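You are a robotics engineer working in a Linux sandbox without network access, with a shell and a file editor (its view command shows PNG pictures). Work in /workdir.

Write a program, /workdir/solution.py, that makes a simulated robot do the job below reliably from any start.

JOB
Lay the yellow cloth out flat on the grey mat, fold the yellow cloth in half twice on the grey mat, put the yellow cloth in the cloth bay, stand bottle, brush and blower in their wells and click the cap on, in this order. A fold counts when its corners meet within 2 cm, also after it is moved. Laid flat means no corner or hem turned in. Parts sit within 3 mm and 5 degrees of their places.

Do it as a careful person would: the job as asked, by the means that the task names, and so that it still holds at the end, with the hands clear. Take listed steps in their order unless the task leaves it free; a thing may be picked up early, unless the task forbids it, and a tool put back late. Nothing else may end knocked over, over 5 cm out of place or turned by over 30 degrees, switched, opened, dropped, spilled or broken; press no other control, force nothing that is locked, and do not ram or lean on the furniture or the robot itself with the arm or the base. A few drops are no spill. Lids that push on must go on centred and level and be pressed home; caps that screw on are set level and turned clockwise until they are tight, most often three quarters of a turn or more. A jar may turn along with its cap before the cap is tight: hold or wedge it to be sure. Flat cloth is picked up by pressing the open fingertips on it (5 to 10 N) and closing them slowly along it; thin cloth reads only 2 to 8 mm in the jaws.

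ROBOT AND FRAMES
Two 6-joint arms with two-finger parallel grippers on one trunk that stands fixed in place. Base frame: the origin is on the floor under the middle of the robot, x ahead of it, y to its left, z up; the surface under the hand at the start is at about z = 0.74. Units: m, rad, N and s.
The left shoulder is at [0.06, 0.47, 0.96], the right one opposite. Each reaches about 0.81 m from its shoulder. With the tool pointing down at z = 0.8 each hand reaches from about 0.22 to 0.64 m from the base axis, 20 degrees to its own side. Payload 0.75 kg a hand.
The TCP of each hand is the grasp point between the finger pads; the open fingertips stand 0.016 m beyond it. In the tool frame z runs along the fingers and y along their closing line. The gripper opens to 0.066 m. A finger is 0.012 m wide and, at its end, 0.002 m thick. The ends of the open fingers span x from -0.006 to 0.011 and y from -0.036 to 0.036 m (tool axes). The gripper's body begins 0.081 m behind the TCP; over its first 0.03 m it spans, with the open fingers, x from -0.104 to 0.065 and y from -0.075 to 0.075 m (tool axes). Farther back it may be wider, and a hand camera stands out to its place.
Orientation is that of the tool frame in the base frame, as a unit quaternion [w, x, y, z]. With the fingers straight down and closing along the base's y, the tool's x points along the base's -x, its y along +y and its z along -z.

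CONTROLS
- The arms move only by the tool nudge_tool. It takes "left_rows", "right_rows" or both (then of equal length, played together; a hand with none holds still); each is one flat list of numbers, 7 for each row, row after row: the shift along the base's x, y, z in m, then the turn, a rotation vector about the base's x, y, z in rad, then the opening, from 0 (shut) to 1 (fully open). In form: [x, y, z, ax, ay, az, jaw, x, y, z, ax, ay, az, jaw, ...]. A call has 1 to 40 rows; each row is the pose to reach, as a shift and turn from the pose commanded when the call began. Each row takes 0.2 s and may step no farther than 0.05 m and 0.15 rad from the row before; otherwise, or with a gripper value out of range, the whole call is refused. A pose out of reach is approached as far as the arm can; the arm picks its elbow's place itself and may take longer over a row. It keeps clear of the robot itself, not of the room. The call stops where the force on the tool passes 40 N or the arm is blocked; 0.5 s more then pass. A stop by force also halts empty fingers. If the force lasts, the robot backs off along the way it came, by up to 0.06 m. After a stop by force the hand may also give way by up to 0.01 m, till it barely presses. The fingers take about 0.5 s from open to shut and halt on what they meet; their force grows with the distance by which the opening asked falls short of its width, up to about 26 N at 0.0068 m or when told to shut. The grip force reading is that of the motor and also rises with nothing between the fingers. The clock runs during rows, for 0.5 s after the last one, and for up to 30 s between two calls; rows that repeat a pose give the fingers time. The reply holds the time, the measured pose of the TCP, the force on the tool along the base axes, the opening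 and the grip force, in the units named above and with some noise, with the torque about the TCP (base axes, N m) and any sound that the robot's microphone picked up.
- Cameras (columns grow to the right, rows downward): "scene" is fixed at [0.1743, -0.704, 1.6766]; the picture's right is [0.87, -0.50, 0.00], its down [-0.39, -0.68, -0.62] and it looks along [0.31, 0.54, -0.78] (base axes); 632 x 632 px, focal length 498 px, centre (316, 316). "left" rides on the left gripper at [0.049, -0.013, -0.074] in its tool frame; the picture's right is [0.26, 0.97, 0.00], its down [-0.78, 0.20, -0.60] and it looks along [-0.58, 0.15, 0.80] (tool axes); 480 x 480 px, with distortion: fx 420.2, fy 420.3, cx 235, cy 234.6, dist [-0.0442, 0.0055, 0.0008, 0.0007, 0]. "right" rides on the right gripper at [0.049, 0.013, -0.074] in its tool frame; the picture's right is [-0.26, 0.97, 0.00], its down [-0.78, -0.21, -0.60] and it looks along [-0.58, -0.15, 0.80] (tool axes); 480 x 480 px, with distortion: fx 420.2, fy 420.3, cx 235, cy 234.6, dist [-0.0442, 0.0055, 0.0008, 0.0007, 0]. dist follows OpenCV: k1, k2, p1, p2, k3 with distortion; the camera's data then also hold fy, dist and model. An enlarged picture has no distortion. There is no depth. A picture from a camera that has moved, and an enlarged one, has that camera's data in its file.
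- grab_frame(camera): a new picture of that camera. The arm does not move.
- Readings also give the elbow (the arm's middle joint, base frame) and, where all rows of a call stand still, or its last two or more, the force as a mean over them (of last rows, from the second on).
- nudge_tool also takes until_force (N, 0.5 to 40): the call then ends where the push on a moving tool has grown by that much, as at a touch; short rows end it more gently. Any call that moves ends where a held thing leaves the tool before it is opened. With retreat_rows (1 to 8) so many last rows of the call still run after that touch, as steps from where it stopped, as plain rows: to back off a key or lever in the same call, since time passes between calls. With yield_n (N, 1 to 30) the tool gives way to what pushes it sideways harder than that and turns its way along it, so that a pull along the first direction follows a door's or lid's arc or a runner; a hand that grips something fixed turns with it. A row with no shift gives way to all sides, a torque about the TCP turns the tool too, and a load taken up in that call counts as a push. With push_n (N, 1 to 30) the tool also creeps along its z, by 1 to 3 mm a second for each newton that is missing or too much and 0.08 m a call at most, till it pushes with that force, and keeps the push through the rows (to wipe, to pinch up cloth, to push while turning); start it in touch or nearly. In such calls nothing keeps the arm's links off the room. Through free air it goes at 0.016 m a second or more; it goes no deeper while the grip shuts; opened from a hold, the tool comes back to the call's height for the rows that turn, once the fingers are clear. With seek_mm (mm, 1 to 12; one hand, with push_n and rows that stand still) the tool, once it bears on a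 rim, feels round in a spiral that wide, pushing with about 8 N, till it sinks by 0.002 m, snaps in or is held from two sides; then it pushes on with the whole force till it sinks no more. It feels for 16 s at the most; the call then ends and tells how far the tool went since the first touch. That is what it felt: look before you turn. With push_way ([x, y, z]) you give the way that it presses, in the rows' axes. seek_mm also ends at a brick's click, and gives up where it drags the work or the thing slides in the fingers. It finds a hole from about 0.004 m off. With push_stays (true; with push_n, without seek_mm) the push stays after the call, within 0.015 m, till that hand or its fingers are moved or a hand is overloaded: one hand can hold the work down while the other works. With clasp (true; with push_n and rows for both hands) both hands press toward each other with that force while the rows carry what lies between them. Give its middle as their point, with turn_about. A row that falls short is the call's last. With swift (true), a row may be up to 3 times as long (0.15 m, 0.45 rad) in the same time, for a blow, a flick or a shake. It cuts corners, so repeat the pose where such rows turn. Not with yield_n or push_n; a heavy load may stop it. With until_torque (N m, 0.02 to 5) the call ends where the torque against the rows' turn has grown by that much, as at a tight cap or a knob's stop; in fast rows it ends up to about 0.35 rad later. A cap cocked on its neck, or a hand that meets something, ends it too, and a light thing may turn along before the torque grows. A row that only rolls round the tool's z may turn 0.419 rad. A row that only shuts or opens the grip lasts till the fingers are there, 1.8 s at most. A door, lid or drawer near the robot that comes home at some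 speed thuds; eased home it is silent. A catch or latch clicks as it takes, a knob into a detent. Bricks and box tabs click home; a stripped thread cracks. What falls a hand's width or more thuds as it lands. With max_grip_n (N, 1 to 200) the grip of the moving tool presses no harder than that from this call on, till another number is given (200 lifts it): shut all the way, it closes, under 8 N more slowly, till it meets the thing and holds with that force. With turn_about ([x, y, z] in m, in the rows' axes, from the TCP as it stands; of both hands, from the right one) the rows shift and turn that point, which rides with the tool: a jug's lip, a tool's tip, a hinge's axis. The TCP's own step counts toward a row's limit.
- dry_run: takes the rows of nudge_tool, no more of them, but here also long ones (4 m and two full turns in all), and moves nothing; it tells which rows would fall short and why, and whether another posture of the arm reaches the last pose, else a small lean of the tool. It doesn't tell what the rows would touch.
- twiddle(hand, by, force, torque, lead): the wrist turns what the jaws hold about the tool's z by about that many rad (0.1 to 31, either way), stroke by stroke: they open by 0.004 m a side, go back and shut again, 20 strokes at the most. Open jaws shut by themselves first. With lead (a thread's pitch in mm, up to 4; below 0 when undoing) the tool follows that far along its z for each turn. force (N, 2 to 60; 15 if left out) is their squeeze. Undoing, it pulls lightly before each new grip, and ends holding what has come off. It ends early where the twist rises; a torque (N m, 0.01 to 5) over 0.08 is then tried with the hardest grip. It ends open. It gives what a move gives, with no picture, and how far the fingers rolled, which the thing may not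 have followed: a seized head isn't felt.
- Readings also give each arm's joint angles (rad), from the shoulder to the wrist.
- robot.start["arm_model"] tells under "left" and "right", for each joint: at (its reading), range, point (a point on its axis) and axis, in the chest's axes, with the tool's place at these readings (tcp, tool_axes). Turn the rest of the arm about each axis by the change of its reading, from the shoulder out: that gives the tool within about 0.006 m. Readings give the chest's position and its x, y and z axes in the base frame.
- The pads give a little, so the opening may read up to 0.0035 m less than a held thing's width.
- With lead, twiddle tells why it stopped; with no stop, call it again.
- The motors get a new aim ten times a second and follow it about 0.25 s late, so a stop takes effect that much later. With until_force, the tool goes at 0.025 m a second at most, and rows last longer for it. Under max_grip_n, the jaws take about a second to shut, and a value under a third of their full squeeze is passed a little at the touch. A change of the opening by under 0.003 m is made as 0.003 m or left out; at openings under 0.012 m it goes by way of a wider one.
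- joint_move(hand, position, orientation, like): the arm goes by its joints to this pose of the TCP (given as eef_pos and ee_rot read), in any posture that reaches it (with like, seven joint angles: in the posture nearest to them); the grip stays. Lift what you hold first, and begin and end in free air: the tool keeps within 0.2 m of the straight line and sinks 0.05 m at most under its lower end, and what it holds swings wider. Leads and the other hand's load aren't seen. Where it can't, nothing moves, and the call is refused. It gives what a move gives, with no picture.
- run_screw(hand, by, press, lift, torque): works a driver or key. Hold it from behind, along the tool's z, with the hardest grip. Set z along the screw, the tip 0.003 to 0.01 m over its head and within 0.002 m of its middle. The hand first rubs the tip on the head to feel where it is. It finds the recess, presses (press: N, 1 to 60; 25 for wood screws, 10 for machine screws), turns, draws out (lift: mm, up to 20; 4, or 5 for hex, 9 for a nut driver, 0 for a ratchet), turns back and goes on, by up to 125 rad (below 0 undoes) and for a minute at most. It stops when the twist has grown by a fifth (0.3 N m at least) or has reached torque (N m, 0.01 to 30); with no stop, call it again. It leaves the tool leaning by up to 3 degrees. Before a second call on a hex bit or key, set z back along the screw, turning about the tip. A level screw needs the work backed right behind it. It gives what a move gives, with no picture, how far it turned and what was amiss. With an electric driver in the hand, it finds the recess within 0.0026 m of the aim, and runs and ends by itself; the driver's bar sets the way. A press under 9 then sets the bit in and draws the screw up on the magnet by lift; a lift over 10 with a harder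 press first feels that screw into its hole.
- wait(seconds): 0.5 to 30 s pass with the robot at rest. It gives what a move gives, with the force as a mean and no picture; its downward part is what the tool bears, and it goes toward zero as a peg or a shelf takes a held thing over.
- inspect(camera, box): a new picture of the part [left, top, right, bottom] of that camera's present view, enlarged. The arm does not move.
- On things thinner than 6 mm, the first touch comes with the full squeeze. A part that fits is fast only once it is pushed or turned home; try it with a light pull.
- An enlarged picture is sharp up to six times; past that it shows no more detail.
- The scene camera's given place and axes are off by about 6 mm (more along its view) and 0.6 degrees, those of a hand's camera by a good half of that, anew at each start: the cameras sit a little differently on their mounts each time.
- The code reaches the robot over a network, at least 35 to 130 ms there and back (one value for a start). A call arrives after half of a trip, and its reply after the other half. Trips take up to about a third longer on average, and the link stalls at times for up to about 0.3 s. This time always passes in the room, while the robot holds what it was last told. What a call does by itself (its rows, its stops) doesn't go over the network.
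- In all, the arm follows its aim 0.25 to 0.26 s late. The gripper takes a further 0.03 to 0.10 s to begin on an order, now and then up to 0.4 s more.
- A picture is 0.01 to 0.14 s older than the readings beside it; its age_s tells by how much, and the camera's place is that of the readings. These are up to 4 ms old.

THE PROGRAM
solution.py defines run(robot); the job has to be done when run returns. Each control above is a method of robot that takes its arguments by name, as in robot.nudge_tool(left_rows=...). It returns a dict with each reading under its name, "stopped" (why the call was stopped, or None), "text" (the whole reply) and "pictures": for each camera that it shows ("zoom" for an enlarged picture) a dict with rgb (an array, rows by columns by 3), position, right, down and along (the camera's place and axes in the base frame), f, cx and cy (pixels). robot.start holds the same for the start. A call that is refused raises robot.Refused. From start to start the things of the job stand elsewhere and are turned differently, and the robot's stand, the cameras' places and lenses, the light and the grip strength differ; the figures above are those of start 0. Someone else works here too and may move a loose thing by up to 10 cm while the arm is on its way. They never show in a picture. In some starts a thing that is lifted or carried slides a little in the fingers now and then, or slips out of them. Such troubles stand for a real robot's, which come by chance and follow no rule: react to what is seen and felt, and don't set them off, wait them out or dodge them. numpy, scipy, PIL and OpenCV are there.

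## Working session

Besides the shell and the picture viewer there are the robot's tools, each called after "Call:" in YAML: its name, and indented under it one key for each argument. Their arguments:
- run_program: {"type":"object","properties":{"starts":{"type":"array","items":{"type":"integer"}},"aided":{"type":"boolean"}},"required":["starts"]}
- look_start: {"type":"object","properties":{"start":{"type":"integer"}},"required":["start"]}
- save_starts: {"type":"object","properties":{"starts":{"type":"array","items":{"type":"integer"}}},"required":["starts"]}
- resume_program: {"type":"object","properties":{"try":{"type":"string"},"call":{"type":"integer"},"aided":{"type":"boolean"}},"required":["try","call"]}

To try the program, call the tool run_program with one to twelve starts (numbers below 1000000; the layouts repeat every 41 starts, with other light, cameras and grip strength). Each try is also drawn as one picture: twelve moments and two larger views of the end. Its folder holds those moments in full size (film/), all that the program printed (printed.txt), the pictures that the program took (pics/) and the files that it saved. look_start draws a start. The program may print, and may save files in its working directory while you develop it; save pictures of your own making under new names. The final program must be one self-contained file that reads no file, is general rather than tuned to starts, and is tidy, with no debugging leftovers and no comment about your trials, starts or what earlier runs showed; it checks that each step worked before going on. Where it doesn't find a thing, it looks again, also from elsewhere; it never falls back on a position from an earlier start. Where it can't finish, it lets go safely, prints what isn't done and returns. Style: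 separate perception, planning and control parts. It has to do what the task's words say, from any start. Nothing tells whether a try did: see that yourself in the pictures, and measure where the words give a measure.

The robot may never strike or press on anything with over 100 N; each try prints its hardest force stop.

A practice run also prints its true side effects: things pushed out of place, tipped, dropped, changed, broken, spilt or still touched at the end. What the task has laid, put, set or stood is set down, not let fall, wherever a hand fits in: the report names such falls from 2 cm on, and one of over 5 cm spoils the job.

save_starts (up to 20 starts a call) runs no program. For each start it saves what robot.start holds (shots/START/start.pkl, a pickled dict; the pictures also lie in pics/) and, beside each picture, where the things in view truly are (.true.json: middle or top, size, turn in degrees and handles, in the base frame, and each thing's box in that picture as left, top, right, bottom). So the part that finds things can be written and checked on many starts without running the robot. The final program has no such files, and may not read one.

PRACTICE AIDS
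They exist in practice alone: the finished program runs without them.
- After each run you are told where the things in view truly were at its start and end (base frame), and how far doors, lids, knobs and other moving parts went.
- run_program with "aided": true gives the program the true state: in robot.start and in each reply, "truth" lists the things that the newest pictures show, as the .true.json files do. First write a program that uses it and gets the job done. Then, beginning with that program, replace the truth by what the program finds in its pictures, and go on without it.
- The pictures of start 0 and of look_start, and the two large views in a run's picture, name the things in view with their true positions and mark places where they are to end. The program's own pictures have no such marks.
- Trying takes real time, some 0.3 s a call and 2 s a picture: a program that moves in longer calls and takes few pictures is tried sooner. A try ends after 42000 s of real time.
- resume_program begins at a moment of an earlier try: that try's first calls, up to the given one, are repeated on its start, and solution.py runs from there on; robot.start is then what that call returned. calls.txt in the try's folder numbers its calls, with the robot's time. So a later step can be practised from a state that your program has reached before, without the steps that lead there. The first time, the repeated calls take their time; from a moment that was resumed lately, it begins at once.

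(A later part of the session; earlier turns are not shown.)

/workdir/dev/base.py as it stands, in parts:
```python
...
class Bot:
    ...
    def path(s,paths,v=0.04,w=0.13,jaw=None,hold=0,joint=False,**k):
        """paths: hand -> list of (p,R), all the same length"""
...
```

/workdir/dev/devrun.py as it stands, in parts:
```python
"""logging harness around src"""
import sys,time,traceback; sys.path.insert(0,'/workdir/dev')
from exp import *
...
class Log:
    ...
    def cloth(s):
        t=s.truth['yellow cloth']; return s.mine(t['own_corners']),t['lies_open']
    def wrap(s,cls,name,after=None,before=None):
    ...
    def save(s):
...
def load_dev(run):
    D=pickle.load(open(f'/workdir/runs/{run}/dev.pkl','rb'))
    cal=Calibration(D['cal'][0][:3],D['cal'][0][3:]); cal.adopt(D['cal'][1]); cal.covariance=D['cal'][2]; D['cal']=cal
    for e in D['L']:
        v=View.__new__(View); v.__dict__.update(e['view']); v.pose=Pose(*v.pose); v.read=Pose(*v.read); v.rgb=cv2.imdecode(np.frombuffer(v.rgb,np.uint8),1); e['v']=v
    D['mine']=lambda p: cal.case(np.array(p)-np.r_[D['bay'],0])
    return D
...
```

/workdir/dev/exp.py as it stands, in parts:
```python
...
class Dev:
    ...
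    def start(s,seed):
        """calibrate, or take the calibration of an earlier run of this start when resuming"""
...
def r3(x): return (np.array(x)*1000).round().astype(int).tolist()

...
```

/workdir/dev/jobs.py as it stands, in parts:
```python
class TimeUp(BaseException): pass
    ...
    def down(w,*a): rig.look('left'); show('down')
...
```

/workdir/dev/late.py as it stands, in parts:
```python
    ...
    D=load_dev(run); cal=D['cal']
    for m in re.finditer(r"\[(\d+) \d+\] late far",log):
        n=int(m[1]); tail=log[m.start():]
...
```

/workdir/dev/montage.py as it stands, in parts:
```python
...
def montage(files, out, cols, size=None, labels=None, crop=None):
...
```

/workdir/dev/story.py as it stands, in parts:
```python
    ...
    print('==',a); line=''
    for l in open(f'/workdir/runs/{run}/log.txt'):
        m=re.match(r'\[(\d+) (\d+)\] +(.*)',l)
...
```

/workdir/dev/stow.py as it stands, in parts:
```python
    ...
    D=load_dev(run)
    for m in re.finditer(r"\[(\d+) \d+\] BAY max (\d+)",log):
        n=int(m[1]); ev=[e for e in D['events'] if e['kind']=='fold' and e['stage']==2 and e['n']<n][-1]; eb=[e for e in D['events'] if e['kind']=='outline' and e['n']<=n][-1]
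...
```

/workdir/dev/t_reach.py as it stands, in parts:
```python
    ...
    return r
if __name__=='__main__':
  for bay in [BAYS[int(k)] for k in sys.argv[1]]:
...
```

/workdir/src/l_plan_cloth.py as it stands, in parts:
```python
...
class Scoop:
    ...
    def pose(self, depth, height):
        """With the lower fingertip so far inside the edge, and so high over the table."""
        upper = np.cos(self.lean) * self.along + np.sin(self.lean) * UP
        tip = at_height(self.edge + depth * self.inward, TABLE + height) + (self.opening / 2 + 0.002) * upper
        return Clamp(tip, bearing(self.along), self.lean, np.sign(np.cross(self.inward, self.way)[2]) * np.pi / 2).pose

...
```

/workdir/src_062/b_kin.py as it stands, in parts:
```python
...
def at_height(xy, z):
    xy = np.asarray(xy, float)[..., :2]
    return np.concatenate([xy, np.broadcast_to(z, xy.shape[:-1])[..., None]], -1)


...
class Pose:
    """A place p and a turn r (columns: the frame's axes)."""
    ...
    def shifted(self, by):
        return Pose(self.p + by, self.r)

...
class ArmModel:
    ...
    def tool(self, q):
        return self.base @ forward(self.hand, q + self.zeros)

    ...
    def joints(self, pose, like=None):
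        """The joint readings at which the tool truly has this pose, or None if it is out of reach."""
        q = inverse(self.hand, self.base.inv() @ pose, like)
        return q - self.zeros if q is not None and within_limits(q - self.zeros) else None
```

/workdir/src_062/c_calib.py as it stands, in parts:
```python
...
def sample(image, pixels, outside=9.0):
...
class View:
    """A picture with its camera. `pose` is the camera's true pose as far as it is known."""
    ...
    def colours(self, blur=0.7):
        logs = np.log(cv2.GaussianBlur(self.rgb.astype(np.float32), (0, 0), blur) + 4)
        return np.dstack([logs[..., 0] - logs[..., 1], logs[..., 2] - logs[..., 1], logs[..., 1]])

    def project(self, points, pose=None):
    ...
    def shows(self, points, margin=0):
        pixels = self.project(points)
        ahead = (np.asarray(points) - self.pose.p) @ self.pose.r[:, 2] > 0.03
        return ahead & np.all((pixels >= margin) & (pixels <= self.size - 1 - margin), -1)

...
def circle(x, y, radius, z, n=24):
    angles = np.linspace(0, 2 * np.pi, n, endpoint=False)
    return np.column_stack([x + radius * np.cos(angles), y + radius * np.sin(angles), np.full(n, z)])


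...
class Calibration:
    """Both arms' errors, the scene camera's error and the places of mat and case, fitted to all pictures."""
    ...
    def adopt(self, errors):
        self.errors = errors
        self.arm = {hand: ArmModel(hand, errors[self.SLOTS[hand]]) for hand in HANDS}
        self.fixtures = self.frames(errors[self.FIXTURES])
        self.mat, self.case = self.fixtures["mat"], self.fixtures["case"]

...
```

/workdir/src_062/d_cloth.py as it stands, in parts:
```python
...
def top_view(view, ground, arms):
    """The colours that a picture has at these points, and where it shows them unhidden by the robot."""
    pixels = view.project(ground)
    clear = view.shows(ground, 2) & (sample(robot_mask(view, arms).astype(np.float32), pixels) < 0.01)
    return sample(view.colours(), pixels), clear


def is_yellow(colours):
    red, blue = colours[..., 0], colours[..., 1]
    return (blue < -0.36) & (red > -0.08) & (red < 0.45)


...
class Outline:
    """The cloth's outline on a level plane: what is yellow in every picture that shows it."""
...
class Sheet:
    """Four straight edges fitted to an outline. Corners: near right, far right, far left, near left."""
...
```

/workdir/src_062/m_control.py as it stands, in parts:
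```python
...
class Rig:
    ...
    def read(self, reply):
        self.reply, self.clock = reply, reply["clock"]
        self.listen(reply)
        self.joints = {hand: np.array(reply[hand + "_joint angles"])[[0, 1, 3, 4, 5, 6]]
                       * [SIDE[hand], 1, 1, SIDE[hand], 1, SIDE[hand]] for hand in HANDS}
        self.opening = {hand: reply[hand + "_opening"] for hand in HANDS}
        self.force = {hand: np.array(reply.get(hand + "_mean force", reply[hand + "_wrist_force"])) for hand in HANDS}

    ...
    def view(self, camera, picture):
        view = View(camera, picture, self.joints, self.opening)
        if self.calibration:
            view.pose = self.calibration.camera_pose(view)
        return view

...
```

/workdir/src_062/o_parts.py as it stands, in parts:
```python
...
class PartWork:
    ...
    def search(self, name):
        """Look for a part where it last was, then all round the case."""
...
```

```bash
cd /workdir/dev; for s in 83 85 91 102; do grep -h "\] late\|\] down\|\] out " ../runs/062_start$s/log.txt | head -3 | cut -c1-14 | tr '\n' ' '; echo; done; cat > f2pics.py <<'E'
import sys,re; sys.path.insert(0,'/workdir/dev')
from devrun import *
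T=[]
for r in sys.argv[2:]:
    run=r.replace('_','_start'); D=load_dev(run); log=open(f'/workdir/runs/{run}/log.txt').read()
    n=int(re.search(r"\[(\d+) \d+\] late far",log)[1]); m=int(re.search(r"\[(\d+) \d+\] out far",log)[1])
    for e in D['L']:
        if n-1<=e['n']<=m:
            im=e['v'].rgb.copy(); K=D['mine'](e['truth']['yellow cloth']['own_corners'])
            for p in e['v'].project(K): 
                if np.isfinite(p).all() and np.abs(p).max()<2000: cv2.circle(im,tuple(int(x) for x in p),5,(255,0,0),1)
            T.append((im,f"{r} {e['n']} {e['v'].camera}"))
montage([t[0] for t in T],sys.argv[1],4,440,[t[1] for t in T])
E
python f2pics.py /tmp/a.png 062_83 062_85 062_91 062_102
```

```text
[226 349] late [230 354] down [237 362] out  
[219 345] late [223 350] down [230 358] out  
[262 398] late [266 402] down [273 412] out  
[211 347] late [215 351] down [222 360] out  
```

View /tmp/a.png

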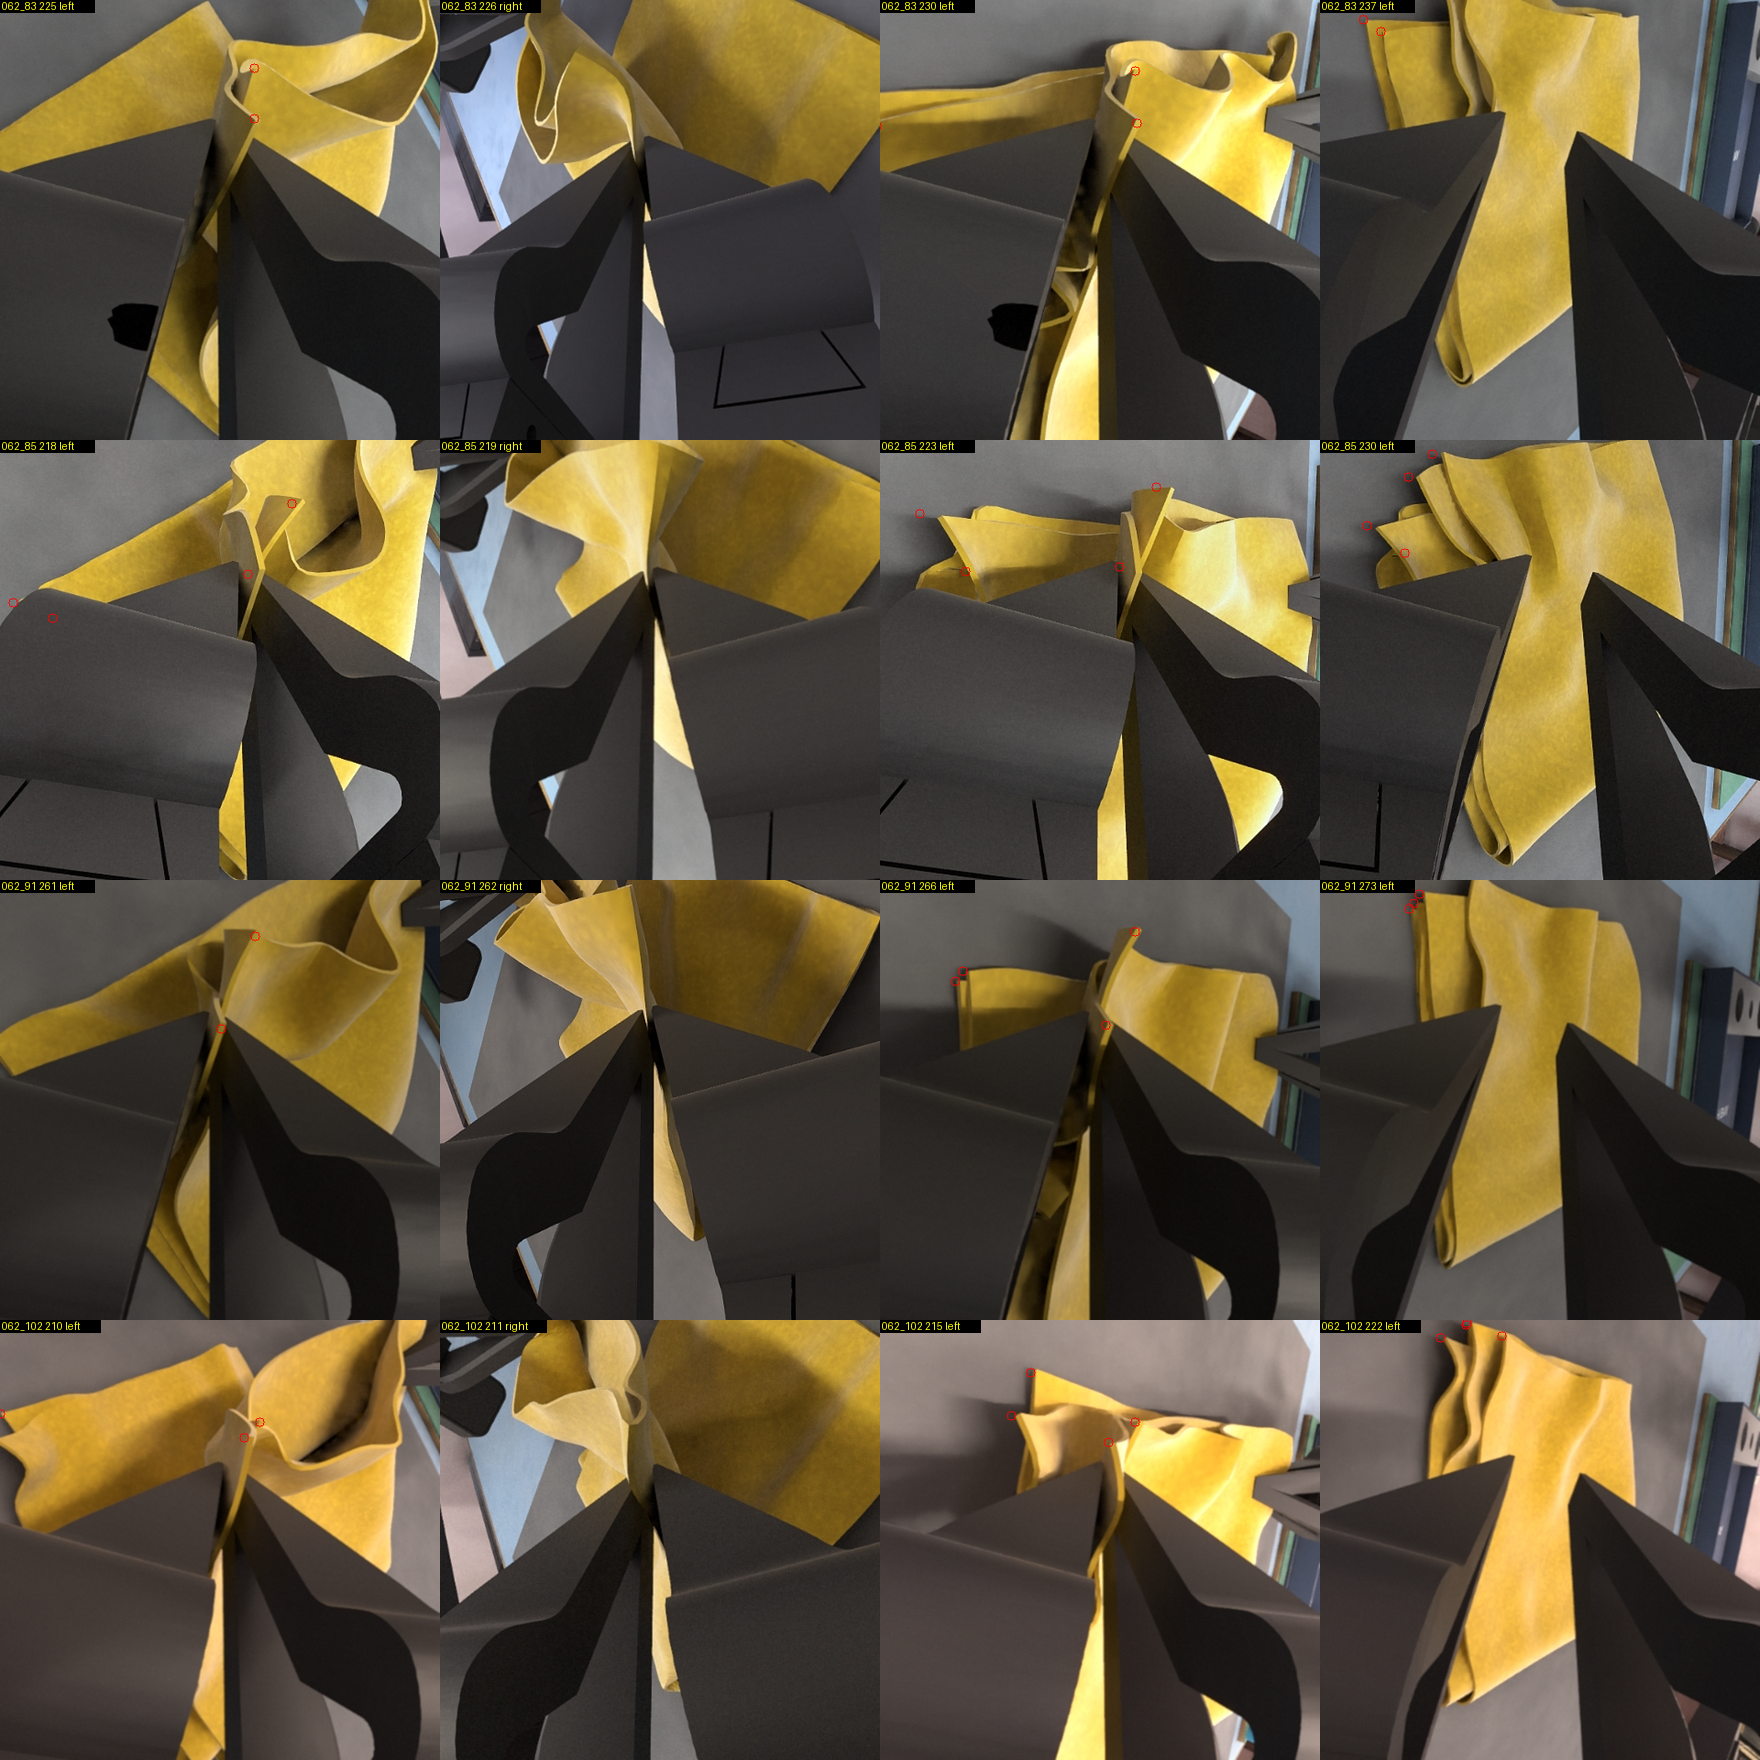

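```bash
cd /workdir/dev; cat > f2tab.py <<'E'
import sys,re,glob; import numpy as np
R=[]
for p in sorted(glob.glob('/workdir/runs/'+sys.argv[1]+'_start*')):
    log=open(p+'/log.txt').read()
    for m in re.finditer(r"F1 far/near (\[.*?\]) (\[.*?\])",log):
        t=log[m.end():]; nx=t.find('F1 far/near'); t=t if nx<0 else t[:nx]
        dn=re.search(r"down far (\[\[.*?\]\]) near (\[\[.*?\]\]) near-tip (\[\[.*?\]\])",t); o=re.search(r"out far (\[\[.*?\]\]) near (\[\[.*?\]\])",t); F=re.search(r"F2 max (\d+) near-far (\[.*?\])",t); c=re.search(r"clamped: near-seen (\[\[.*?\]\]) moved (\[\[.*?\]\]) near-tip (\[\[.*?\]\])",t); f2=re.search(r"f2 (\{.*\})",t)
        if not(dn and o and F and c and f2): continue
        A=lambda s:np.array(eval(s)); f,n=A(m[1]),A(m[2]); tip=A(dn[2])[0]-A(dn[3])[0]; on,of=A(o[2]),A(o[1]); v=eval(f2[1]); ct=A(c[3])
        print(p[14:].replace('start',''),'F1',f,n,'out far',of[1]-of[0],'near',on[1]-on[0],'tip',tip[:2],'fin-tip',A(F[2])[:2]-tip[:2],'tail',v['tail'],'ct',ct.mean(0).round()[:2],'max',F[1])
        R.append(np.r_[f,n,of[1]-of[0],on[1]-on[0],A(F[2])[:2]-tip[:2],v['tail'],v['first'][:2],ct.mean(0)[:2]])
R=np.array(R); np.set_printoptions(linewidth=200,suppress=True,precision=1); print(len(R)); print(np.median(R,0)); print(1.48*np.median(np.abs(R-np.median(R,0)),0)); np.save('/tmp/f2.npy',R)
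E
python f2tab.py '0[56][0-9]' | tail -42 | cut -c1-170
```

```text
052_0 F1 [0 2 7] [ 0  9 10] out far [2 4 2] near [-7 16 -1] tip [-20 -12] fin-tip [24 20] tail [-24, 18] ct [-22.   8.] max 18
052_1 F1 [-2 -2  0] [1 4 2] out far [-2 -4  1] near [-2  9  1] tip [-25  -7] fin-tip [25 24] tail [-24, 17] ct [-19.  15.] max 25
052_16 F1 [-2  0 10] [1 4 4] out far [-2 -2 10] near [-5  7  3] tip [-16 -14] fin-tip [18 17] tail [-23, 19] ct [-14.   7.] max 18
052_2 F1 [ 1 -2  2] [6 2 2] out far [ 0 -2  1] near [-13   9  -1] tip [-20  -6] fin-tip [23 30] tail [-23, 20] ct [-15.  18.] max 30
052_27 F1 [-4 10  5] [-1  7  7] out far [-2 10  3] near [-6 10  9] tip [-22 -19] fin-tip [29 15] tail [-24, 21] ct [-23.  12.] max 27
052_29 F1 [2 1 2] [6 7 2] out far [2 0 2] near [-10  15  -2] tip [-25  -7] fin-tip [19 23] tail [-23, 19] ct [-20.  16.] max 24
052_3 F1 [ 2 -5 -2] [4 9 0] out far [ 2 -6 -1] near [-13  13   1] tip [-17 -11] fin-tip [17 26] tail [-21, 24] ct [-16.  17.] max 23
052_33 F1 [ 2 -2  1] [1 3 9] out far [ 0 -4  1] near [-8 13 -3] tip [-26 -15] fin-tip [25 23] tail [-27, 21] ct [-20.  16.] max 12
052_7 F1 [-1 -5  0] [ 19 -11  19] out far [-2 -4  1] near [-21  -2 -12] tip [-36 -11] fin-tip [10  0] tail [-26, 24] ct [-4.  9.] max 38
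052_9 F1 [2 1 2] [3 4 6] out far [ 4 -2  1] near [-11   9   0] tip [-23 -12] fin-tip [18 25] tail [-22, 20] ct [-15.  15.] max 19
053_57 F1 [-5 -2  5] [-4  0 13] out far [-4 -4  1] near [ 1  5 -5] tip [-19 -22] fin-tip [26 19] tail [-23, 16] ct [-22.  10.] max 11
053_59 F1 [  9 -28   7] [8 2 4] out far [ 12 -30   0] near [-11  17  -1] tip [-21  -7] fin-tip [16 22] tail [-25, 14] ct [-12.  11.] max 41
053_63 F1 [ 19 -24  -4] [19 -8 11] out far [ 20 -22  -6] near [-26 -27 -12] tip [-18 -13] fin-tip [14  9] tail [-24, 21] ct [-8.  4.] max 39
053_65 F1 [-6  4  4] [ -4 -14  10] out far [-8  2  5] near [ -4 -12  -1] tip [-12 -43] fin-tip [24 26] tail [-19, 24] ct [-22.  14.] max 28
053_68 F1 [-12   1   9] [-14 -22  -1] out far [-12   2   7] near [  3 -13  -6] tip [-21 -24] fin-tip [17 16] tail [-26, 15] ct [-14.   4.] max 17
053_72 F1 [ 2 -5  0] [ 8  9 12] out far [ 2 -4  0] near [-1 14 -3] tip [-20 -24] fin-tip [13 22] tail [-23, 18] ct [-14.  14.] max 16
053_73 F1 [-4  9 -2] [ -3 -15  16] out far [-6  6 -1] near [-5  4 -7] tip [-14 -31] fin-tip [20 19] tail [-22, 20] ct [-16.  14.] max 21
053_75 F1 [ 2 -5 -2] [  1 -14   5] out far [ 2 -4 -3] near [ 0 -3 -3] tip [-17 -36] fin-tip [26 14] tail [-24, 22] ct [-20.  10.] max 29
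062_102 F1 [-14  12  17] [-4  6  7] out far [-10  18   7] near [ 2  9 -7] tip [-17 -24] fin-tip [17 22] tail [-24, 20] ct [-20.  14.] max 21
062_111 F1 [3 1 2] [2 9 9] out far [2 0 2] near [-4 12 -5] tip [-22 -21] fin-tip [21 20] tail [-25, 13] ct [-16.  10.] max 13
062_119 F1 [-1 -4  3] [-1  7  1] out far [ 0 -4  2] near [ 1  8 -9] tip [-18 -27] fin-tip [23 27] tail [-21, 19] ct [-17.  16.] max 16
062_121 F1 [2 0 2] [-1  3  5] out far [0 0 2] near [-3  9  2] tip [-12 -29] fin-tip [23 22] tail [-25, 19] ct [-17.  13.] max 17
062_83 F1 [-3 -3  3] [1 4 0] out far [-4 -4  3] near [-2  9 -3] tip [ -9 -48] fin-tip [22 22] tail [-23, 23] ct [-17.  16.] max 38
062_84 F1 [-2 -4  8] [ 4  2 14] out far [ 0 -4  2] near [ -6  13 -10] tip [-17 -22] fin-tip [20 24] tail [-25, 16] ct [-18.  12.] max 17
062_85 F1 [ 9 10 11] [-1  6  1] out far [ 6 14  8] near [-10  11   4] tip [ -7 -42] fin-tip [26 25] tail [-19, 23] ct [-14.  19.] max 35
062_88 F1 [ 1 -1  2] [2 2 3] out far [ 0 -2  2] near [-7  6 -5] tip [-17 -30] fin-tip [20 26] tail [-20, 18] ct [-16.  16.] max 18
062_91 F1 [ 2 -1  1] [6 6 5] out far [2 0 1] near [-14  19  -6] tip [-10 -28] fin-tip [19 18] tail [-23, 19] ct [-18.  14.] max 29
27
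[  1.   -1.    2.    1.    4.    5.    0.   -2.    2.   -6.    9.   -3.   20.   22.  -23.   19.   -1.    3.  -17.   13.5]
[3.  4.4 3.  4.4 4.4 5.9 3.  3.  1.5 5.9 5.9 4.4 4.4 4.4 1.5 3.  1.5 3.  3.7 3. ]
```

```bash
cd /workdir; sed -n 352,400p src/c_calib.py; cd dev; cat > t_down.py <<'E'
import sys,re; sys.path.insert(0,'/workdir/dev')
from devrun import *
out=[]
for p in sorted(glob.glob('/workdir/runs/05[23]_start*')+glob.glob('/workdir/runs/062_start*')):
    run=p.split('/')[-1]; log=open(p+'/log.txt').read()
    if 'F2 max' not in log or not os.path.exists(p+'/dev.pkl'): continue
    D=load_dev(run); cal=D['cal']
    for m in re.finditer(r"\[(\d+) \d+\] late far",log):
        n=int(m[1]); tail=log[m.start():]
        f2=re.search(r"f2 (\{.*\})",tail); F2=re.search(r"\[(\d+) \d+\] F2 max (\d+) near-far (\[.*?\])",tail)
        if not f2 or not F2: continue
        ev=[e for e in D['events'] if e['kind']=='fold' and e['stage']==1 and e['n']<n][-1]
        e2=[e for e in D['events'] if e['kind']=='fold' and e['stage']==2 and e['n']>n][0]
        late=[e for e in D['L'] if e['v'].camera=='left' and e['n']<n][-1]; down,o=[e for e in D['L'] if e['v'].camera=='left' and e['n']>n][:2]
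        K=lambda e:D['mine'](e['truth']['yellow cloth']['own_corners'])
        pk=lambda v:{**v.__dict__,'pose':(v.pose.p,v.pose.r),'read':(v.read.p,v.read.r)}
        out.append(dict(run=run,v=eval(f2[1]),ev=ev,e2=e2,late=pk(late['v']),down=pk(down['v']),K=[K(e) for e in (late,down,o)],cal=(cal.rough,cal.errors)))
pickle.dump(out,open('/workdir/dev/down.pkl','wb')); print(len(out))
E
python t_down.py
```

```text
            return np.inf
        axes, points, _ = arm_frames(hand, q)
        axes, points = np.vstack([np.eye(3), axes]), np.vstack([points[[0, 0, 0]], points])
        jacobian = np.zeros((3, 48))
        jacobian[:, self.SLOTS[hand]][:, :12] = np.hstack([np.eye(3), np.cross(axes, point - points).T])
        jacobian[:, 45:48] = -np.column_stack([np.eye(3)[:, :2], np.cross(UP, point - self.case.p)])
        return np.sqrt(np.trace(jacobian @ self.covariance @ jacobian.T))


def robot_mask(view, arms):
    """Pixels that the robot itself may cover."""
    mask = np.zeros(view.size[::-1], np.uint8)
    for hand in HANDS:
        if hand == view.camera:
            tool = view.pose @ arms[hand].mount.inv()
            inward = np.array([0, (JAW_SPAN - view.opening[hand]) / 2 + 0.001, 0])
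            hull = np.vstack([FINGER + [0, 0, 0.002], [[0.035, 0.036, -0.05], [0.035, 0.08, -0.06],
                                                       [-0.03, 0.037, -0.06], [-0.03, 0.08, -0.06]]]) - inward
            for side in (1, -1):
                points = hull * [1, side, 1]
                pairs = np.linspace(points[:, None], points[None], 8).reshape(-1, 3)
                pairs = tool(pairs)[(tool(pairs) - view.pose.p) @ view.pose.r[:, 2] > 0.01]
                fill(mask, cv2.convexHull(view.project(pairs).astype(np.float32))[:, 0], 1)
            mask = cv2.dilate(mask, np.ones((5, 5), np.uint8))
            continue
        for centre, radius in zip(*robot_balls(arms[hand], view.joints[hand])):
            depth = (centre - view.pose.p) @ view.pose.r[:, 2]
            if depth > 0.05:
                pixel = tuple(int(v) for v in np.clip(view.project(centre), -5000, 5000))
                cv2.circle(mask, pixel, int(1.1 * radius * view.focal[0] / depth) + 2, 1, -1)
    return mask > 0


# Balls (x, y, z, radius) that cover a gripper, in its tool frame.
GRIPPER_BALLS = np.array(
    [[0.004, y, 0.006, 0.011] for y in (-0.034, -0.017, 0, 0.017, 0.034)]
    + [[0.002, y, -0.015, 0.016] for y in (-0.038, 0, 0.038)] + [[0, y, -0.045, 0.024] for y in (-0.044, 0, 0.044)]
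    + [[0, y, -0.088, 0.032] for y in (-0.05, 0, 0.05)] + [[0.047, y, -0.09, 0.02] for y in (-0.013, 0.013)]
    + [[-0.045, 0, -0.11, 0.028], [-0.078, -0.012, -0.108, 0.028], [-0.078, 0.012, -0.108, 0.028],
       [0, 0, -0.13, 0.042], [0, 0, -0.165, 0.04]])
FINGER_BALLS = 11  # so many of them, the first, cover the fingers


def robot_balls(arm, q):
    """Centres and radii of balls that cover an arm; the gripper's come first."""
    _, points, tool = arm_frames(arm.hand, q + arm.zeros)
    shoulder, elbow, wrist = points[0], points[2], points[3]
    centres = np.vstack([tool(GRIPPER_BALLS[:, :3]), np.linspace(wrist, elbow, 8), np.linspace(elbow, shoulder, 8),
                         shoulder - np.outer([0.06, 0.12], UP)])
27
```

```bash
cd /workdir/dev; cat > t_down2.py <<'E'
import sys,re; sys.path.insert(0,'/workdir/dev')
from devrun import *
def uv(d):
    v=View.__new__(View); v.__dict__.update(d); v.pose=Pose(*v.pose); v.read=Pose(*v.read); return v
A=pickle.load(open('/workdir/dev/down.pkl','rb'))
for a in A:
    a['late'],a['down']=uv(a['late']),uv(a['down']); cal=Calibration(a['cal'][0][:3],a['cal'][0][3:]); cal.adopt(a['cal'][1]); a['cal']=cal
    o=Outline.__new__(Outline); o.points,o.known,o.found=a['ev']['points'],a['ev']['known'],True; a['o']=o; a['sh']=Sheet(o); a['M']=np.column_stack([a['sh'].ahead,a['sh'].across,UP])
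    a['tip']=cal.arm['left'].tool(a['down'].joints['left'])(TIP)
if __name__=='__main__':
    T=[]
    for a in A:
        V=a['down']; M=a['M']; f=a['ev']['far']; c=at_height(a['tip'],TABLE+.003)+M@[.02,.02,0]
        al,ac=np.meshgrid(np.arange(.04,-.04,-.00025),np.arange(.04,-.04,-.00025),indexing='ij'); g=c+al[...,None]*M[:,0]+ac[...,None]*M[:,1]
        px=V.project(g); im=cv2.remap(V.rgb,px[...,0].astype(np.float32),px[...,1].astype(np.float32),cv2.INTER_LINEAR)
        col,clear=top_view(V,g,a['cal'].arm); im[~clear]=im[~clear]//2+np.array([0,0,60],np.uint8)
        for k in f:
            q=(a['K'][1][k]-c)@M; cv2.circle(im,(int((.04-q[1])/.00025),int((.04-q[0])/.00025)),4,(255,0,0),1)
        T.append((im,a['run'].replace('start','')+' z'+str(r3(a['K'][1][f,2]-TABLE))))
        print(a['run'],'far moves late-down-out-end',*[r3((y[f].mean(0)-x[f].mean(0))@M[:,:2]) for x,y in zip(a['K'],a['K'][1:]+[a['e2']['C']])])
    montage([t[0] for t in T],'/tmp/a.png',7,260,[t[1] for t in T])
E
python t_down2.py
```

```text
052_start0 far moves late-down-out-end [-1, 3] [2, 6] [0, 1]
052_start1 far moves late-down-out-end [2, -2] [0, 0] [-12, 28]
052_start16 far moves late-down-out-end [0, 1] [0, 0] [1, 1]
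052_start2 far moves late-down-out-end [-3, 4] [0, 1] [-17, 29]
052_start27 far moves late-down-out-end [1, -1] [2, 4] [-9, 19]
052_start29 far moves late-down-out-end [0, 0] [-1, 1] [-1, 2]
052_start3 far moves late-down-out-end [1, 1] [0, 0] [-14, 22]
052_start33 far moves late-down-out-end [-1, 1] [0, 1] [-17, 32]
052_start7 far moves late-down-out-end [6, -4] [0, 1] [-10, 17]
052_start9 far moves late-down-out-end [0, 0] [0, 0] [0, 1]
053_start57 far moves late-down-out-end [-3, 1] [-19, 27] [0, 0]
053_start59 far moves late-down-out-end [0, 2] [1, -1] [0, 0]
053_start63 far moves late-down-out-end [0, 1] [-1, 2] [0, 0]
053_start65 far moves late-down-out-end [-1, 0] [-15, 17] [0, 0]
053_start68 far moves late-down-out-end [0, 0] [-2, 1] [0, 0]
053_start72 far moves late-down-out-end [0, 0] [1, 1] [0, 0]
053_start73 far moves late-down-out-end [-1, 0] [0, 0] [0, 0]
053_start75 far moves late-down-out-end [-1, -1] [0, 2] [0, 0]
062_start102 far moves late-down-out-end [-2, 3] [2, 1] [0, 0]
062_start111 far moves late-down-out-end [-3, 1] [0, 3] [0, 0]
062_start119 far moves late-down-out-end [-4, 2] [-8, 9] [0, 0]
062_start121 far moves late-down-out-end [-3, 3] [2, 1] [0, 0]
062_start83 far moves late-down-out-end [-6, 2] [1, 1] [0, 0]
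062_start84 far moves late-down-out-end [3, -1] [0, 1] [0, 0]
062_start85 far moves late-down-out-end [1, -1] [-30, 26] [0, 0]
062_start88 far moves late-down-out-end [-2, 2] [-1, 0] [0, 0]
062_start91 far moves late-down-out-end [0, 0] [-1, 2] [0, 0]
```

View /tmp/a.png

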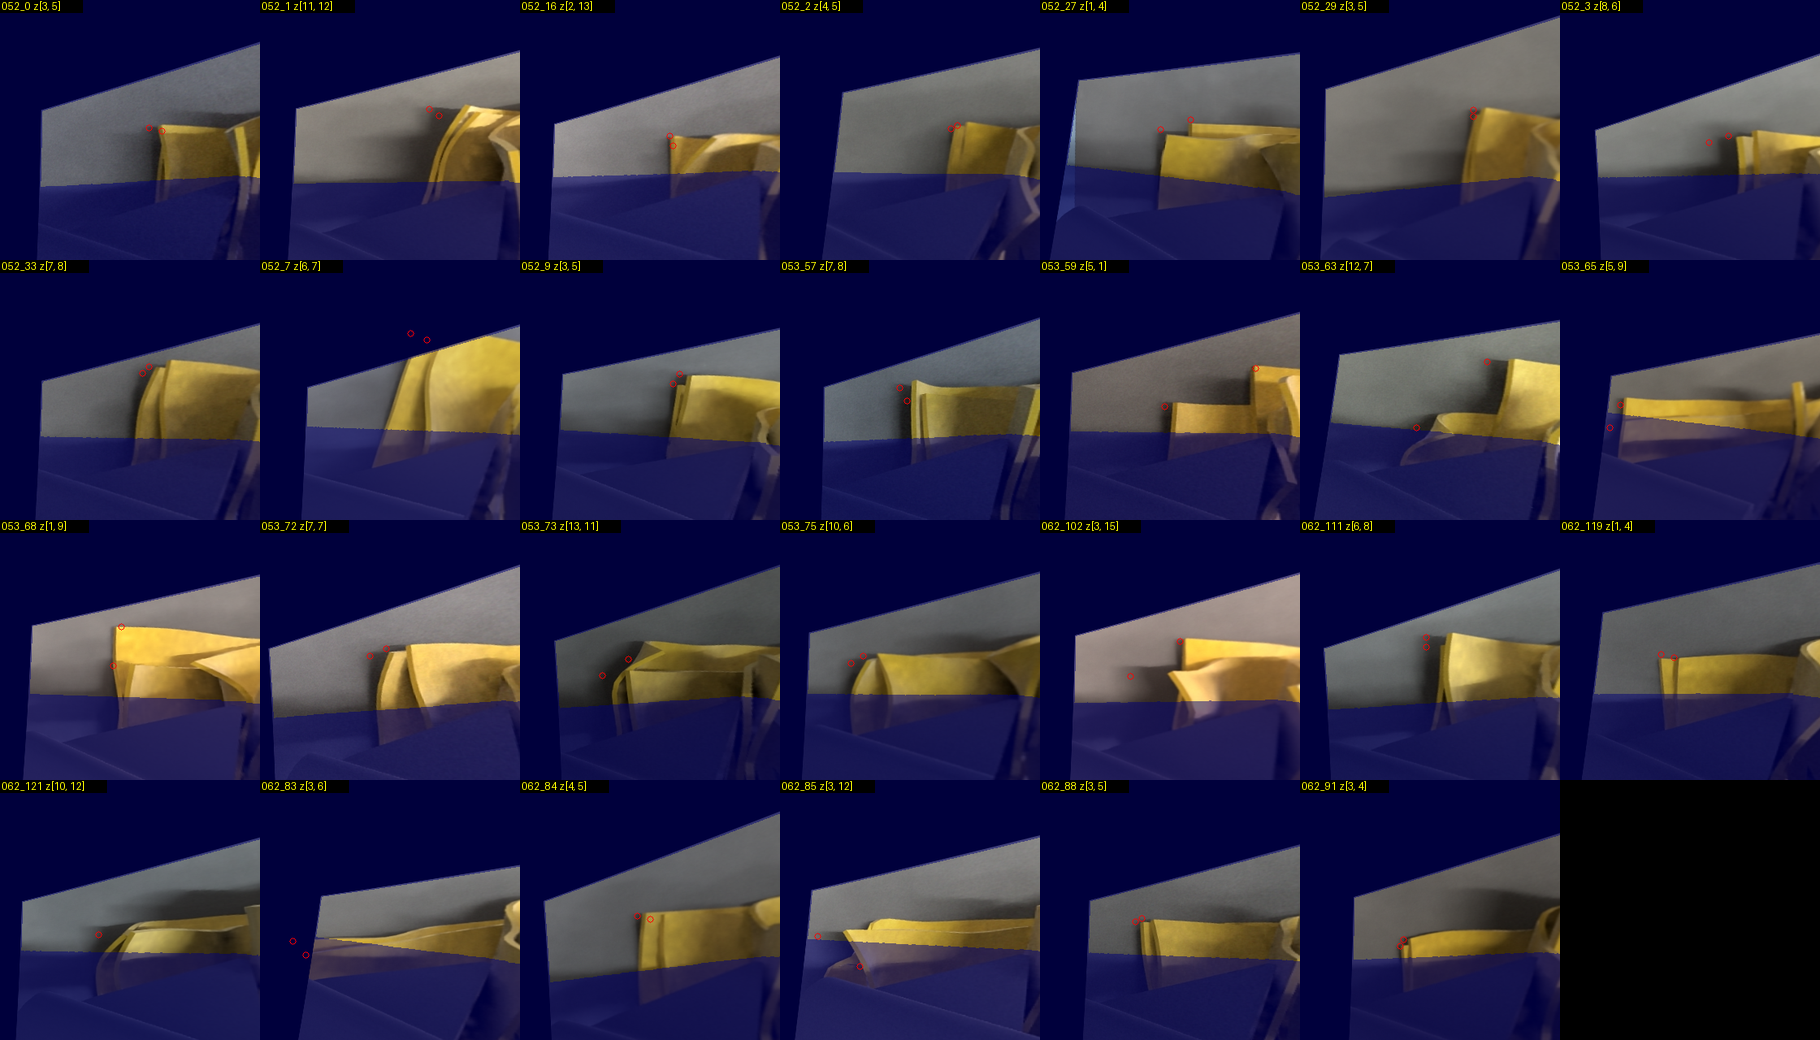

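```bash
cd /workdir/dev; cat > t_down3.py <<'E'
from t_down2 import *
def far_corner(view, guess, way, outward,z,p1,p2,w):
    along, out = np.meshgrid(np.arange(-0.03, 0.03, 0.001), np.arange(-0.02, 0.04, 0.001))
    ground = at_height(guess + along[..., None] * way + out[..., None] * outward, TABLE + z)
    cloth = ndimage.binary_opening(is_yellow(sample(view.colours(), view.project(ground))) & view.shows(ground, 2))
    if cloth.sum()<30: return None
    side=np.percentile(np.where(cloth, out, -1).max(0)[cloth.any(0)], p1)
    cloth&=out>side-w
    return guess+side*outward+np.percentile(np.where(cloth, along, -1).max(1)[cloth.any(1)],p2)*way
for z,p1,p2,w in [(.005,70,50,.02),(.005,50,50,.015),(.008,70,50,.015),(.003,70,30,.012)]:
    E=[]
    for a in A:
        M=a['M']; f=a['ev']['far']; c=at_height(a['tip'],TABLE+.003)+M@[.02,.024,0]
        e=far_corner(a['down'],c,M[:,0],M[:,1],z,p1,p2,w); K=a['e2']['C']
        fin=(K[a['ev']['near']].mean(0)-K[f].mean(0))@M
        E.append(np.r_[((e-a['K'][1][f].mean(0))@M)[:2],(fin+(e-a['tip'])@M)[:2]]*1000)
    E=np.array(E); print(z,p1,p2,w,np.median(E,0).round(1),(1.48*np.median(np.abs(E-np.median(E,0)),0)).round(1),E.std(0).round(1))
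    if z==.005 and p1==70:
        for k in range(4): print(E[:,k].round().astype(int))
E
python t_down3.py
```

```text
0.005 70 50 0.02 [ 0.6  2.5 22.  23.2] [2.1 3.2 6.2 6.3] [4.1 4.7 7.5 5.3]
[  1 -11   0  -1   0  -1   0   0  -8   0   1  -6  -7   4   5   1   6   1   5   1  -1   1   3   1   7  -1   3]
[ 1  4  2  4  7  5 -3  5 12  4 -1 14 15 -1  3  2  2  3 -4 -1  3  2 -4  3 -1  0  1]
[25 11 19 17 29 19 15 23  0 18 28 10  8 31 21 14 27 27 22 22 21 25 26 22 37 19 23]
[21 27 18 34 21 28 23 28 16 29 19 36 24 27 19 23 20 17 18 19 31 26 19 27 30 26 21]
0.005 50 50 0.015 [-0.2  2.2 22.  23. ] [2.2 2.6 4.6 6.2] [4.  4.2 7.3 5.3]
0.008 70 50 0.015 [-0.6  4.8 21.5 26. ] [1.3 3.7 5.3 5.9] [4.2 4.8 7.7 5.3]Traceback (most recent call last):
  File "/workdir/dev/t_down3.py", line 16, in <module>
    E.append(np.r_[((e-a['K'][1][f].mean(0))@M)[:2],(fin+(e-a['tip'])@M)[:2]]*1000)
                     ~^~~~~~~~~~~~~~~~~~~~~
TypeError: unsupported operand type(s) for -: 'NoneType' and 'float'
```

```bash
cd /workdir/dev; cat > t_down4.py <<'E'
from t_down2 import *
def vis(px): return (px[0]>3)&(px[1]>3)&(px[1]<185-55*px[0]/235)
for back,up in [(0,0),(.012,.012),(.018,.015),(.018,.02),(.022,.025)]:
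    R=[]
    for a in A:
        if not a['run'].startswith(('053','062')): continue
        M=a['M']; V=a['down']; pose=V.pose.shifted(M@[-back,0,up]); c=at_height(a['tip'],TABLE+.005)+M@[.022,.023,0]
        al=[x for x in np.arange(-40,50) if vis(V.project(c+M@[x/1000,0,0],pose))]; ac=[x for x in np.arange(-20,50) if vis(V.project(c+M@[0,x/1000,0],pose))]
        R.append([al[0],al[-1],ac[-1] if ac else -99])
    print(back,up,np.percentile(R,[0,50,100],axis=0).T.tolist())
E
python t_down4.py; for s in 88 111 119; do echo == $s; n=$(grep -h "clamped square" ../runs/062_start$s/log.txt | head -1 | sed 's/^\[\([0-9]*\).*/\1/'); awk -v n=$n '$1>=n-1 && $1<n+9' ../runs/062_start$s/trace.txt | sed "s/('l'[^)]*)//" | cut -c1-200;  grep -A7 "clamped square" ../runs/062_start$s/log.txt | head -8| cut -c1-200; done
```

```text
0 0 [[-23.0, -19.0, -16.0], [4.0, 9.0, 13.0], [17.0, 26.0, 30.0]]
0.012 0.012 [[-37.0, -35.0, -28.0], [-7.0, -3.0, 5.0], [-99.0, -8.0, 19.0]]
0.018 0.015 [[-40.0, -40.0, -35.0], [-12.0, -8.0, 0.0], [-99.0, -99.0, 0.0]]
0.018 0.02 [[-40.0, -40.0, -35.0], [-11.0, -7.0, 1.0], [-99.0, -99.0, 7.0]]
0.022 0.025 [[-40.0, -40.0, -40.0], [-15.0, -11.0, -2.0], [-99.0, -99.0, -5.0]]
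== 88
260 377.1 {'left_rows': 7}  ('r', [481, -134, 764], [0, 1, 3], 0.0036) 
262 384.7 {'right_rows': 34}  ('r', [432, -473, 779], [-9, 2, 7], 0.0034) 
263 385.7 {'right_rows': 2}  ('r', [430, -479, 779], [-3, 0, -5], 0.0234) 
264 387.5 {'right_rows': 6}  ('r', [432, -494, 830], [-1, 1, -7], 0.0234) 
265 390.1 {'right_rows': 10}  ('r', [511, -395, 964], [0, 0, -7], 0.066) 
267 392.0 {'right_rows': 5}  ('r', [412, -393, 947], [14, 2, -1], 0.066) 
269 393.8 {'right_rows': 5}  ('r', [439, -464, 949], [-13, 1, -2], 0.066) 
[261 377] clamped square 0.0036 moved [[-7, 5, 1], [-7, 5, 1], [-12, 4, 1], [-6, 3, 1]]
[262 385] carried {'r': (2, 163, [428, -469, 764], 0.0034)} ([[550, -346, 756], [538, -336, 772], [552, -363, 765], [555, -359, 760]], 0.24)
[264 388] released ([[548, -346, 755], [536, -336, 771], [554, -364, 765], [555, -359, 759]], 0.27)
[266 390] case ([0, 0], [1, -11])
[270 394] outline area 0.27 ([[548, -346, 755], [536, -336, 771], [554, -364, 765], [555, -359, 759]], 0.27) [((0.38), 2, 203), ((1.0), 2, 150), ((0.75), 0, 6), ((0.51), 1, 134)]
[270 394]    sheet [153, 185, 156, 165] ragged 13 blunt [12, 3, 16, 7]
[270 394] BAY max 34 [74, 84, 762] outline [-78, -80] [84, 103] excess 32 270
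[271 398] pinch {'r': ([478, -425, 754], (0.0), (0.0), 0.7)}
== 111
264 432.2 {'left_rows': 7}  ('r', [468, -151, 767], [2, 2, 4], 0.0038) 
266 440.4 {'right_rows': 37}  ('r', [431, -573, 779], [-7, 5, 5], 0.0035) 
267 441.4 {'right_rows': 2}  ('r', [427, -579, 780], [-1, 2, -7], 0.0235) 
268 443.2 {'right_rows': 6}  ('r', [419, -598, 828], [0, 0, -8], 0.0235) 
269 445.9 {'right_rows': 10}  ('r', [517, -481, 970], [-8, 0, -1], 0.0659) 
271 447.7 {'right_rows': 5}  ('r', [419, -480, 944], [13, -1, -1], 0.0659) 
273 449.5 {'right_rows': 5}  ('r', [419, -554, 950], [-10, 4, -2], 0.0659) 
[265 432] clamped square 0.0038 moved [[-5, 1, 2], [-5, 1, 1], [-9, 1, 2], [-2, -5, 1]]
[266 440] carried {'r': (2, 158, [430, -565, 765], 0.0035)} ([[553, -453, 757], [550, -447, 759], [553, -467, 761], [558, -460, 757]], 0.23)
[268 443] released ([[554, -452, 757], [550, -446, 758], [554, -466, 761], [559, -460, 757]], 0.26)
[270 446] case ([0, 0], [1, -19])
[274 450] outline area 0.26 ([[554, -452, 757], [550, -446, 758], [554, -466, 761], [559, -460, 757]], 0.26) [((0.82), 2, 206), ((0.72), 2, 148), ((0.46), 0, 2), ((0.67), 1, 138)]
[274 450]    sheet [157, 170, 152, 154] ragged 6 blunt [5, 5, 9, 3]
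[274 450] BAY max 21 [80, 84, 758] outline [-84, -74] [85, 97] excess 17 274
[279 455] examined bottle [-142, -92] err [-0.3, -0.7, 0.4] tilt 0 seen 0.2
== 119
238 399.8 {'left_rows': 7}  ('r', [466, -165, 766], [2, 2, 3], 0.0057) 
240 407.7 {'right_rows': 35}  ('r', [380, -577, 780], [-6, 5, 3], 0.0055) 
241 408.7 {'right_rows': 2}  ('r', [377, -582, 783], [-1, 3, -6], 0.0226) 
242 410.5 {'right_rows': 6}  ('r', [367, -604, 832], [-1, 2, -7], 0.0226) 
243 413.2 {'right_rows': 10}  ('r', [468, -478, 966], [-12, 1, -4], 0.0657) 
245 415.1 {'right_rows': 5}  ('r', [372, -476, 947], [11, 0, -1], 0.0657) 
247 417.0 {'right_rows': 5}  ('r', [370, -550, 947], [-9, 4, -2], 0.0657) 
[239 400] clamped square 0.0057 moved [[-4, -2, 0], [-4, -1, 0], [-6, -4, 2], [-4, -4, 0]]
[240 408] carried {'r': (2, 168, [376, -566, 764], 0.0055)} ([[495, -442, 755], [496, -436, 753], [496, -448, 762], [502, -445, 758]], 0.24)
[242 410] released ([[496, -442, 755], [496, -436, 753], [497, -448, 762], [502, -445, 758]], 0.25)
[244 413] case ([0, 0], [0, 0])
[248 417] outline area 0.25 ([[496, -442, 755], [496, -436, 753], [497, -448, 762], [502, -445, 758]], 0.25) [((1.0), 2, 152), ((0.61), 0, 4), ((0.95), 0, 143)]
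[248 417]    sheet [151, 163, 152, 159] ragged 10 blunt [14, 3, 9, 3]
[248 417] BAY max 15 [75, 79, 757] outline [-75, -80] [81, 84] excess 14 248
[253 422] examined bottle [-109, -173] err [0.4, -0.0, 0.2] tilt 0 seen 0.2
```

```bash
cd /workdir/dev; grep -h "\] case " ../runs/062_start*/log.txt | cut -c1-60 | tr '\n' ';' | cut -c1-1500; echo; cat > baypics.py <<'E'
import sys,re; sys.path.insert(0,'/workdir/dev')
from devrun import *
T=[]
for r in sys.argv[2:]:
    run=r.replace('_','_start'); D=load_dev(run); log=open(f'/workdir/runs/{run}/log.txt').read()
    n=int(re.search(r"\[(\d+) \d+\] clamped square",log)[1]); m=re.search(r"\[(\d+) \d+\] BAY max (\d+)",log)
    E=[e for e in D['L'] if n<=e['n']<=int(m[1])]
    T+=[(e['v'].rgb,f"{r} {e['n']} bay {m[2]}") for e in E[:2]]
montage([t[0] for t in T],sys.argv[1],6,330,[t[1] for t in T])
E
python baypics.py /tmp/a.png 062_88 062_111 062_121 062_84 062_119 062_102 062_91 062_83 062_85
```

```text
[224 366] case ([0, 0], [0, 0]);[251 409] case ([0, 0], [0, 0]);[346 517] case ([0, 0], [0, 0]);[243 403] case ([0, 0], [0, 0]);[270 446] case ([0, 0], [1, -19]);[391 589] case ([0, 0], [1, -19]);[217 370] case ([0, 0], [0, 0]);[244 413] case ([0, 0], [0, 0]);[272 430] case ([0, 0], [0, 0]);[309 488] case ([0, 0], [0, 0]);[239 368] case ([0, -1], [0, 0]);[266 410] case ([0, 0], [0, 0]);[305 416] case ([0, 0], [0, 0]);[331 459] case ([0, 0], [0, 0]);[232 365] case ([0, 0], [0, 0]);[259 406] case ([0, -1], [0, 0]);[240 350] case ([0, 0], [0, 0]);[266 390] case ([0, 0], [1, -11]);[275 418] case ([0, 0], [0, 0]);[302 461] case ([0, -1], [0, 0]);
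```

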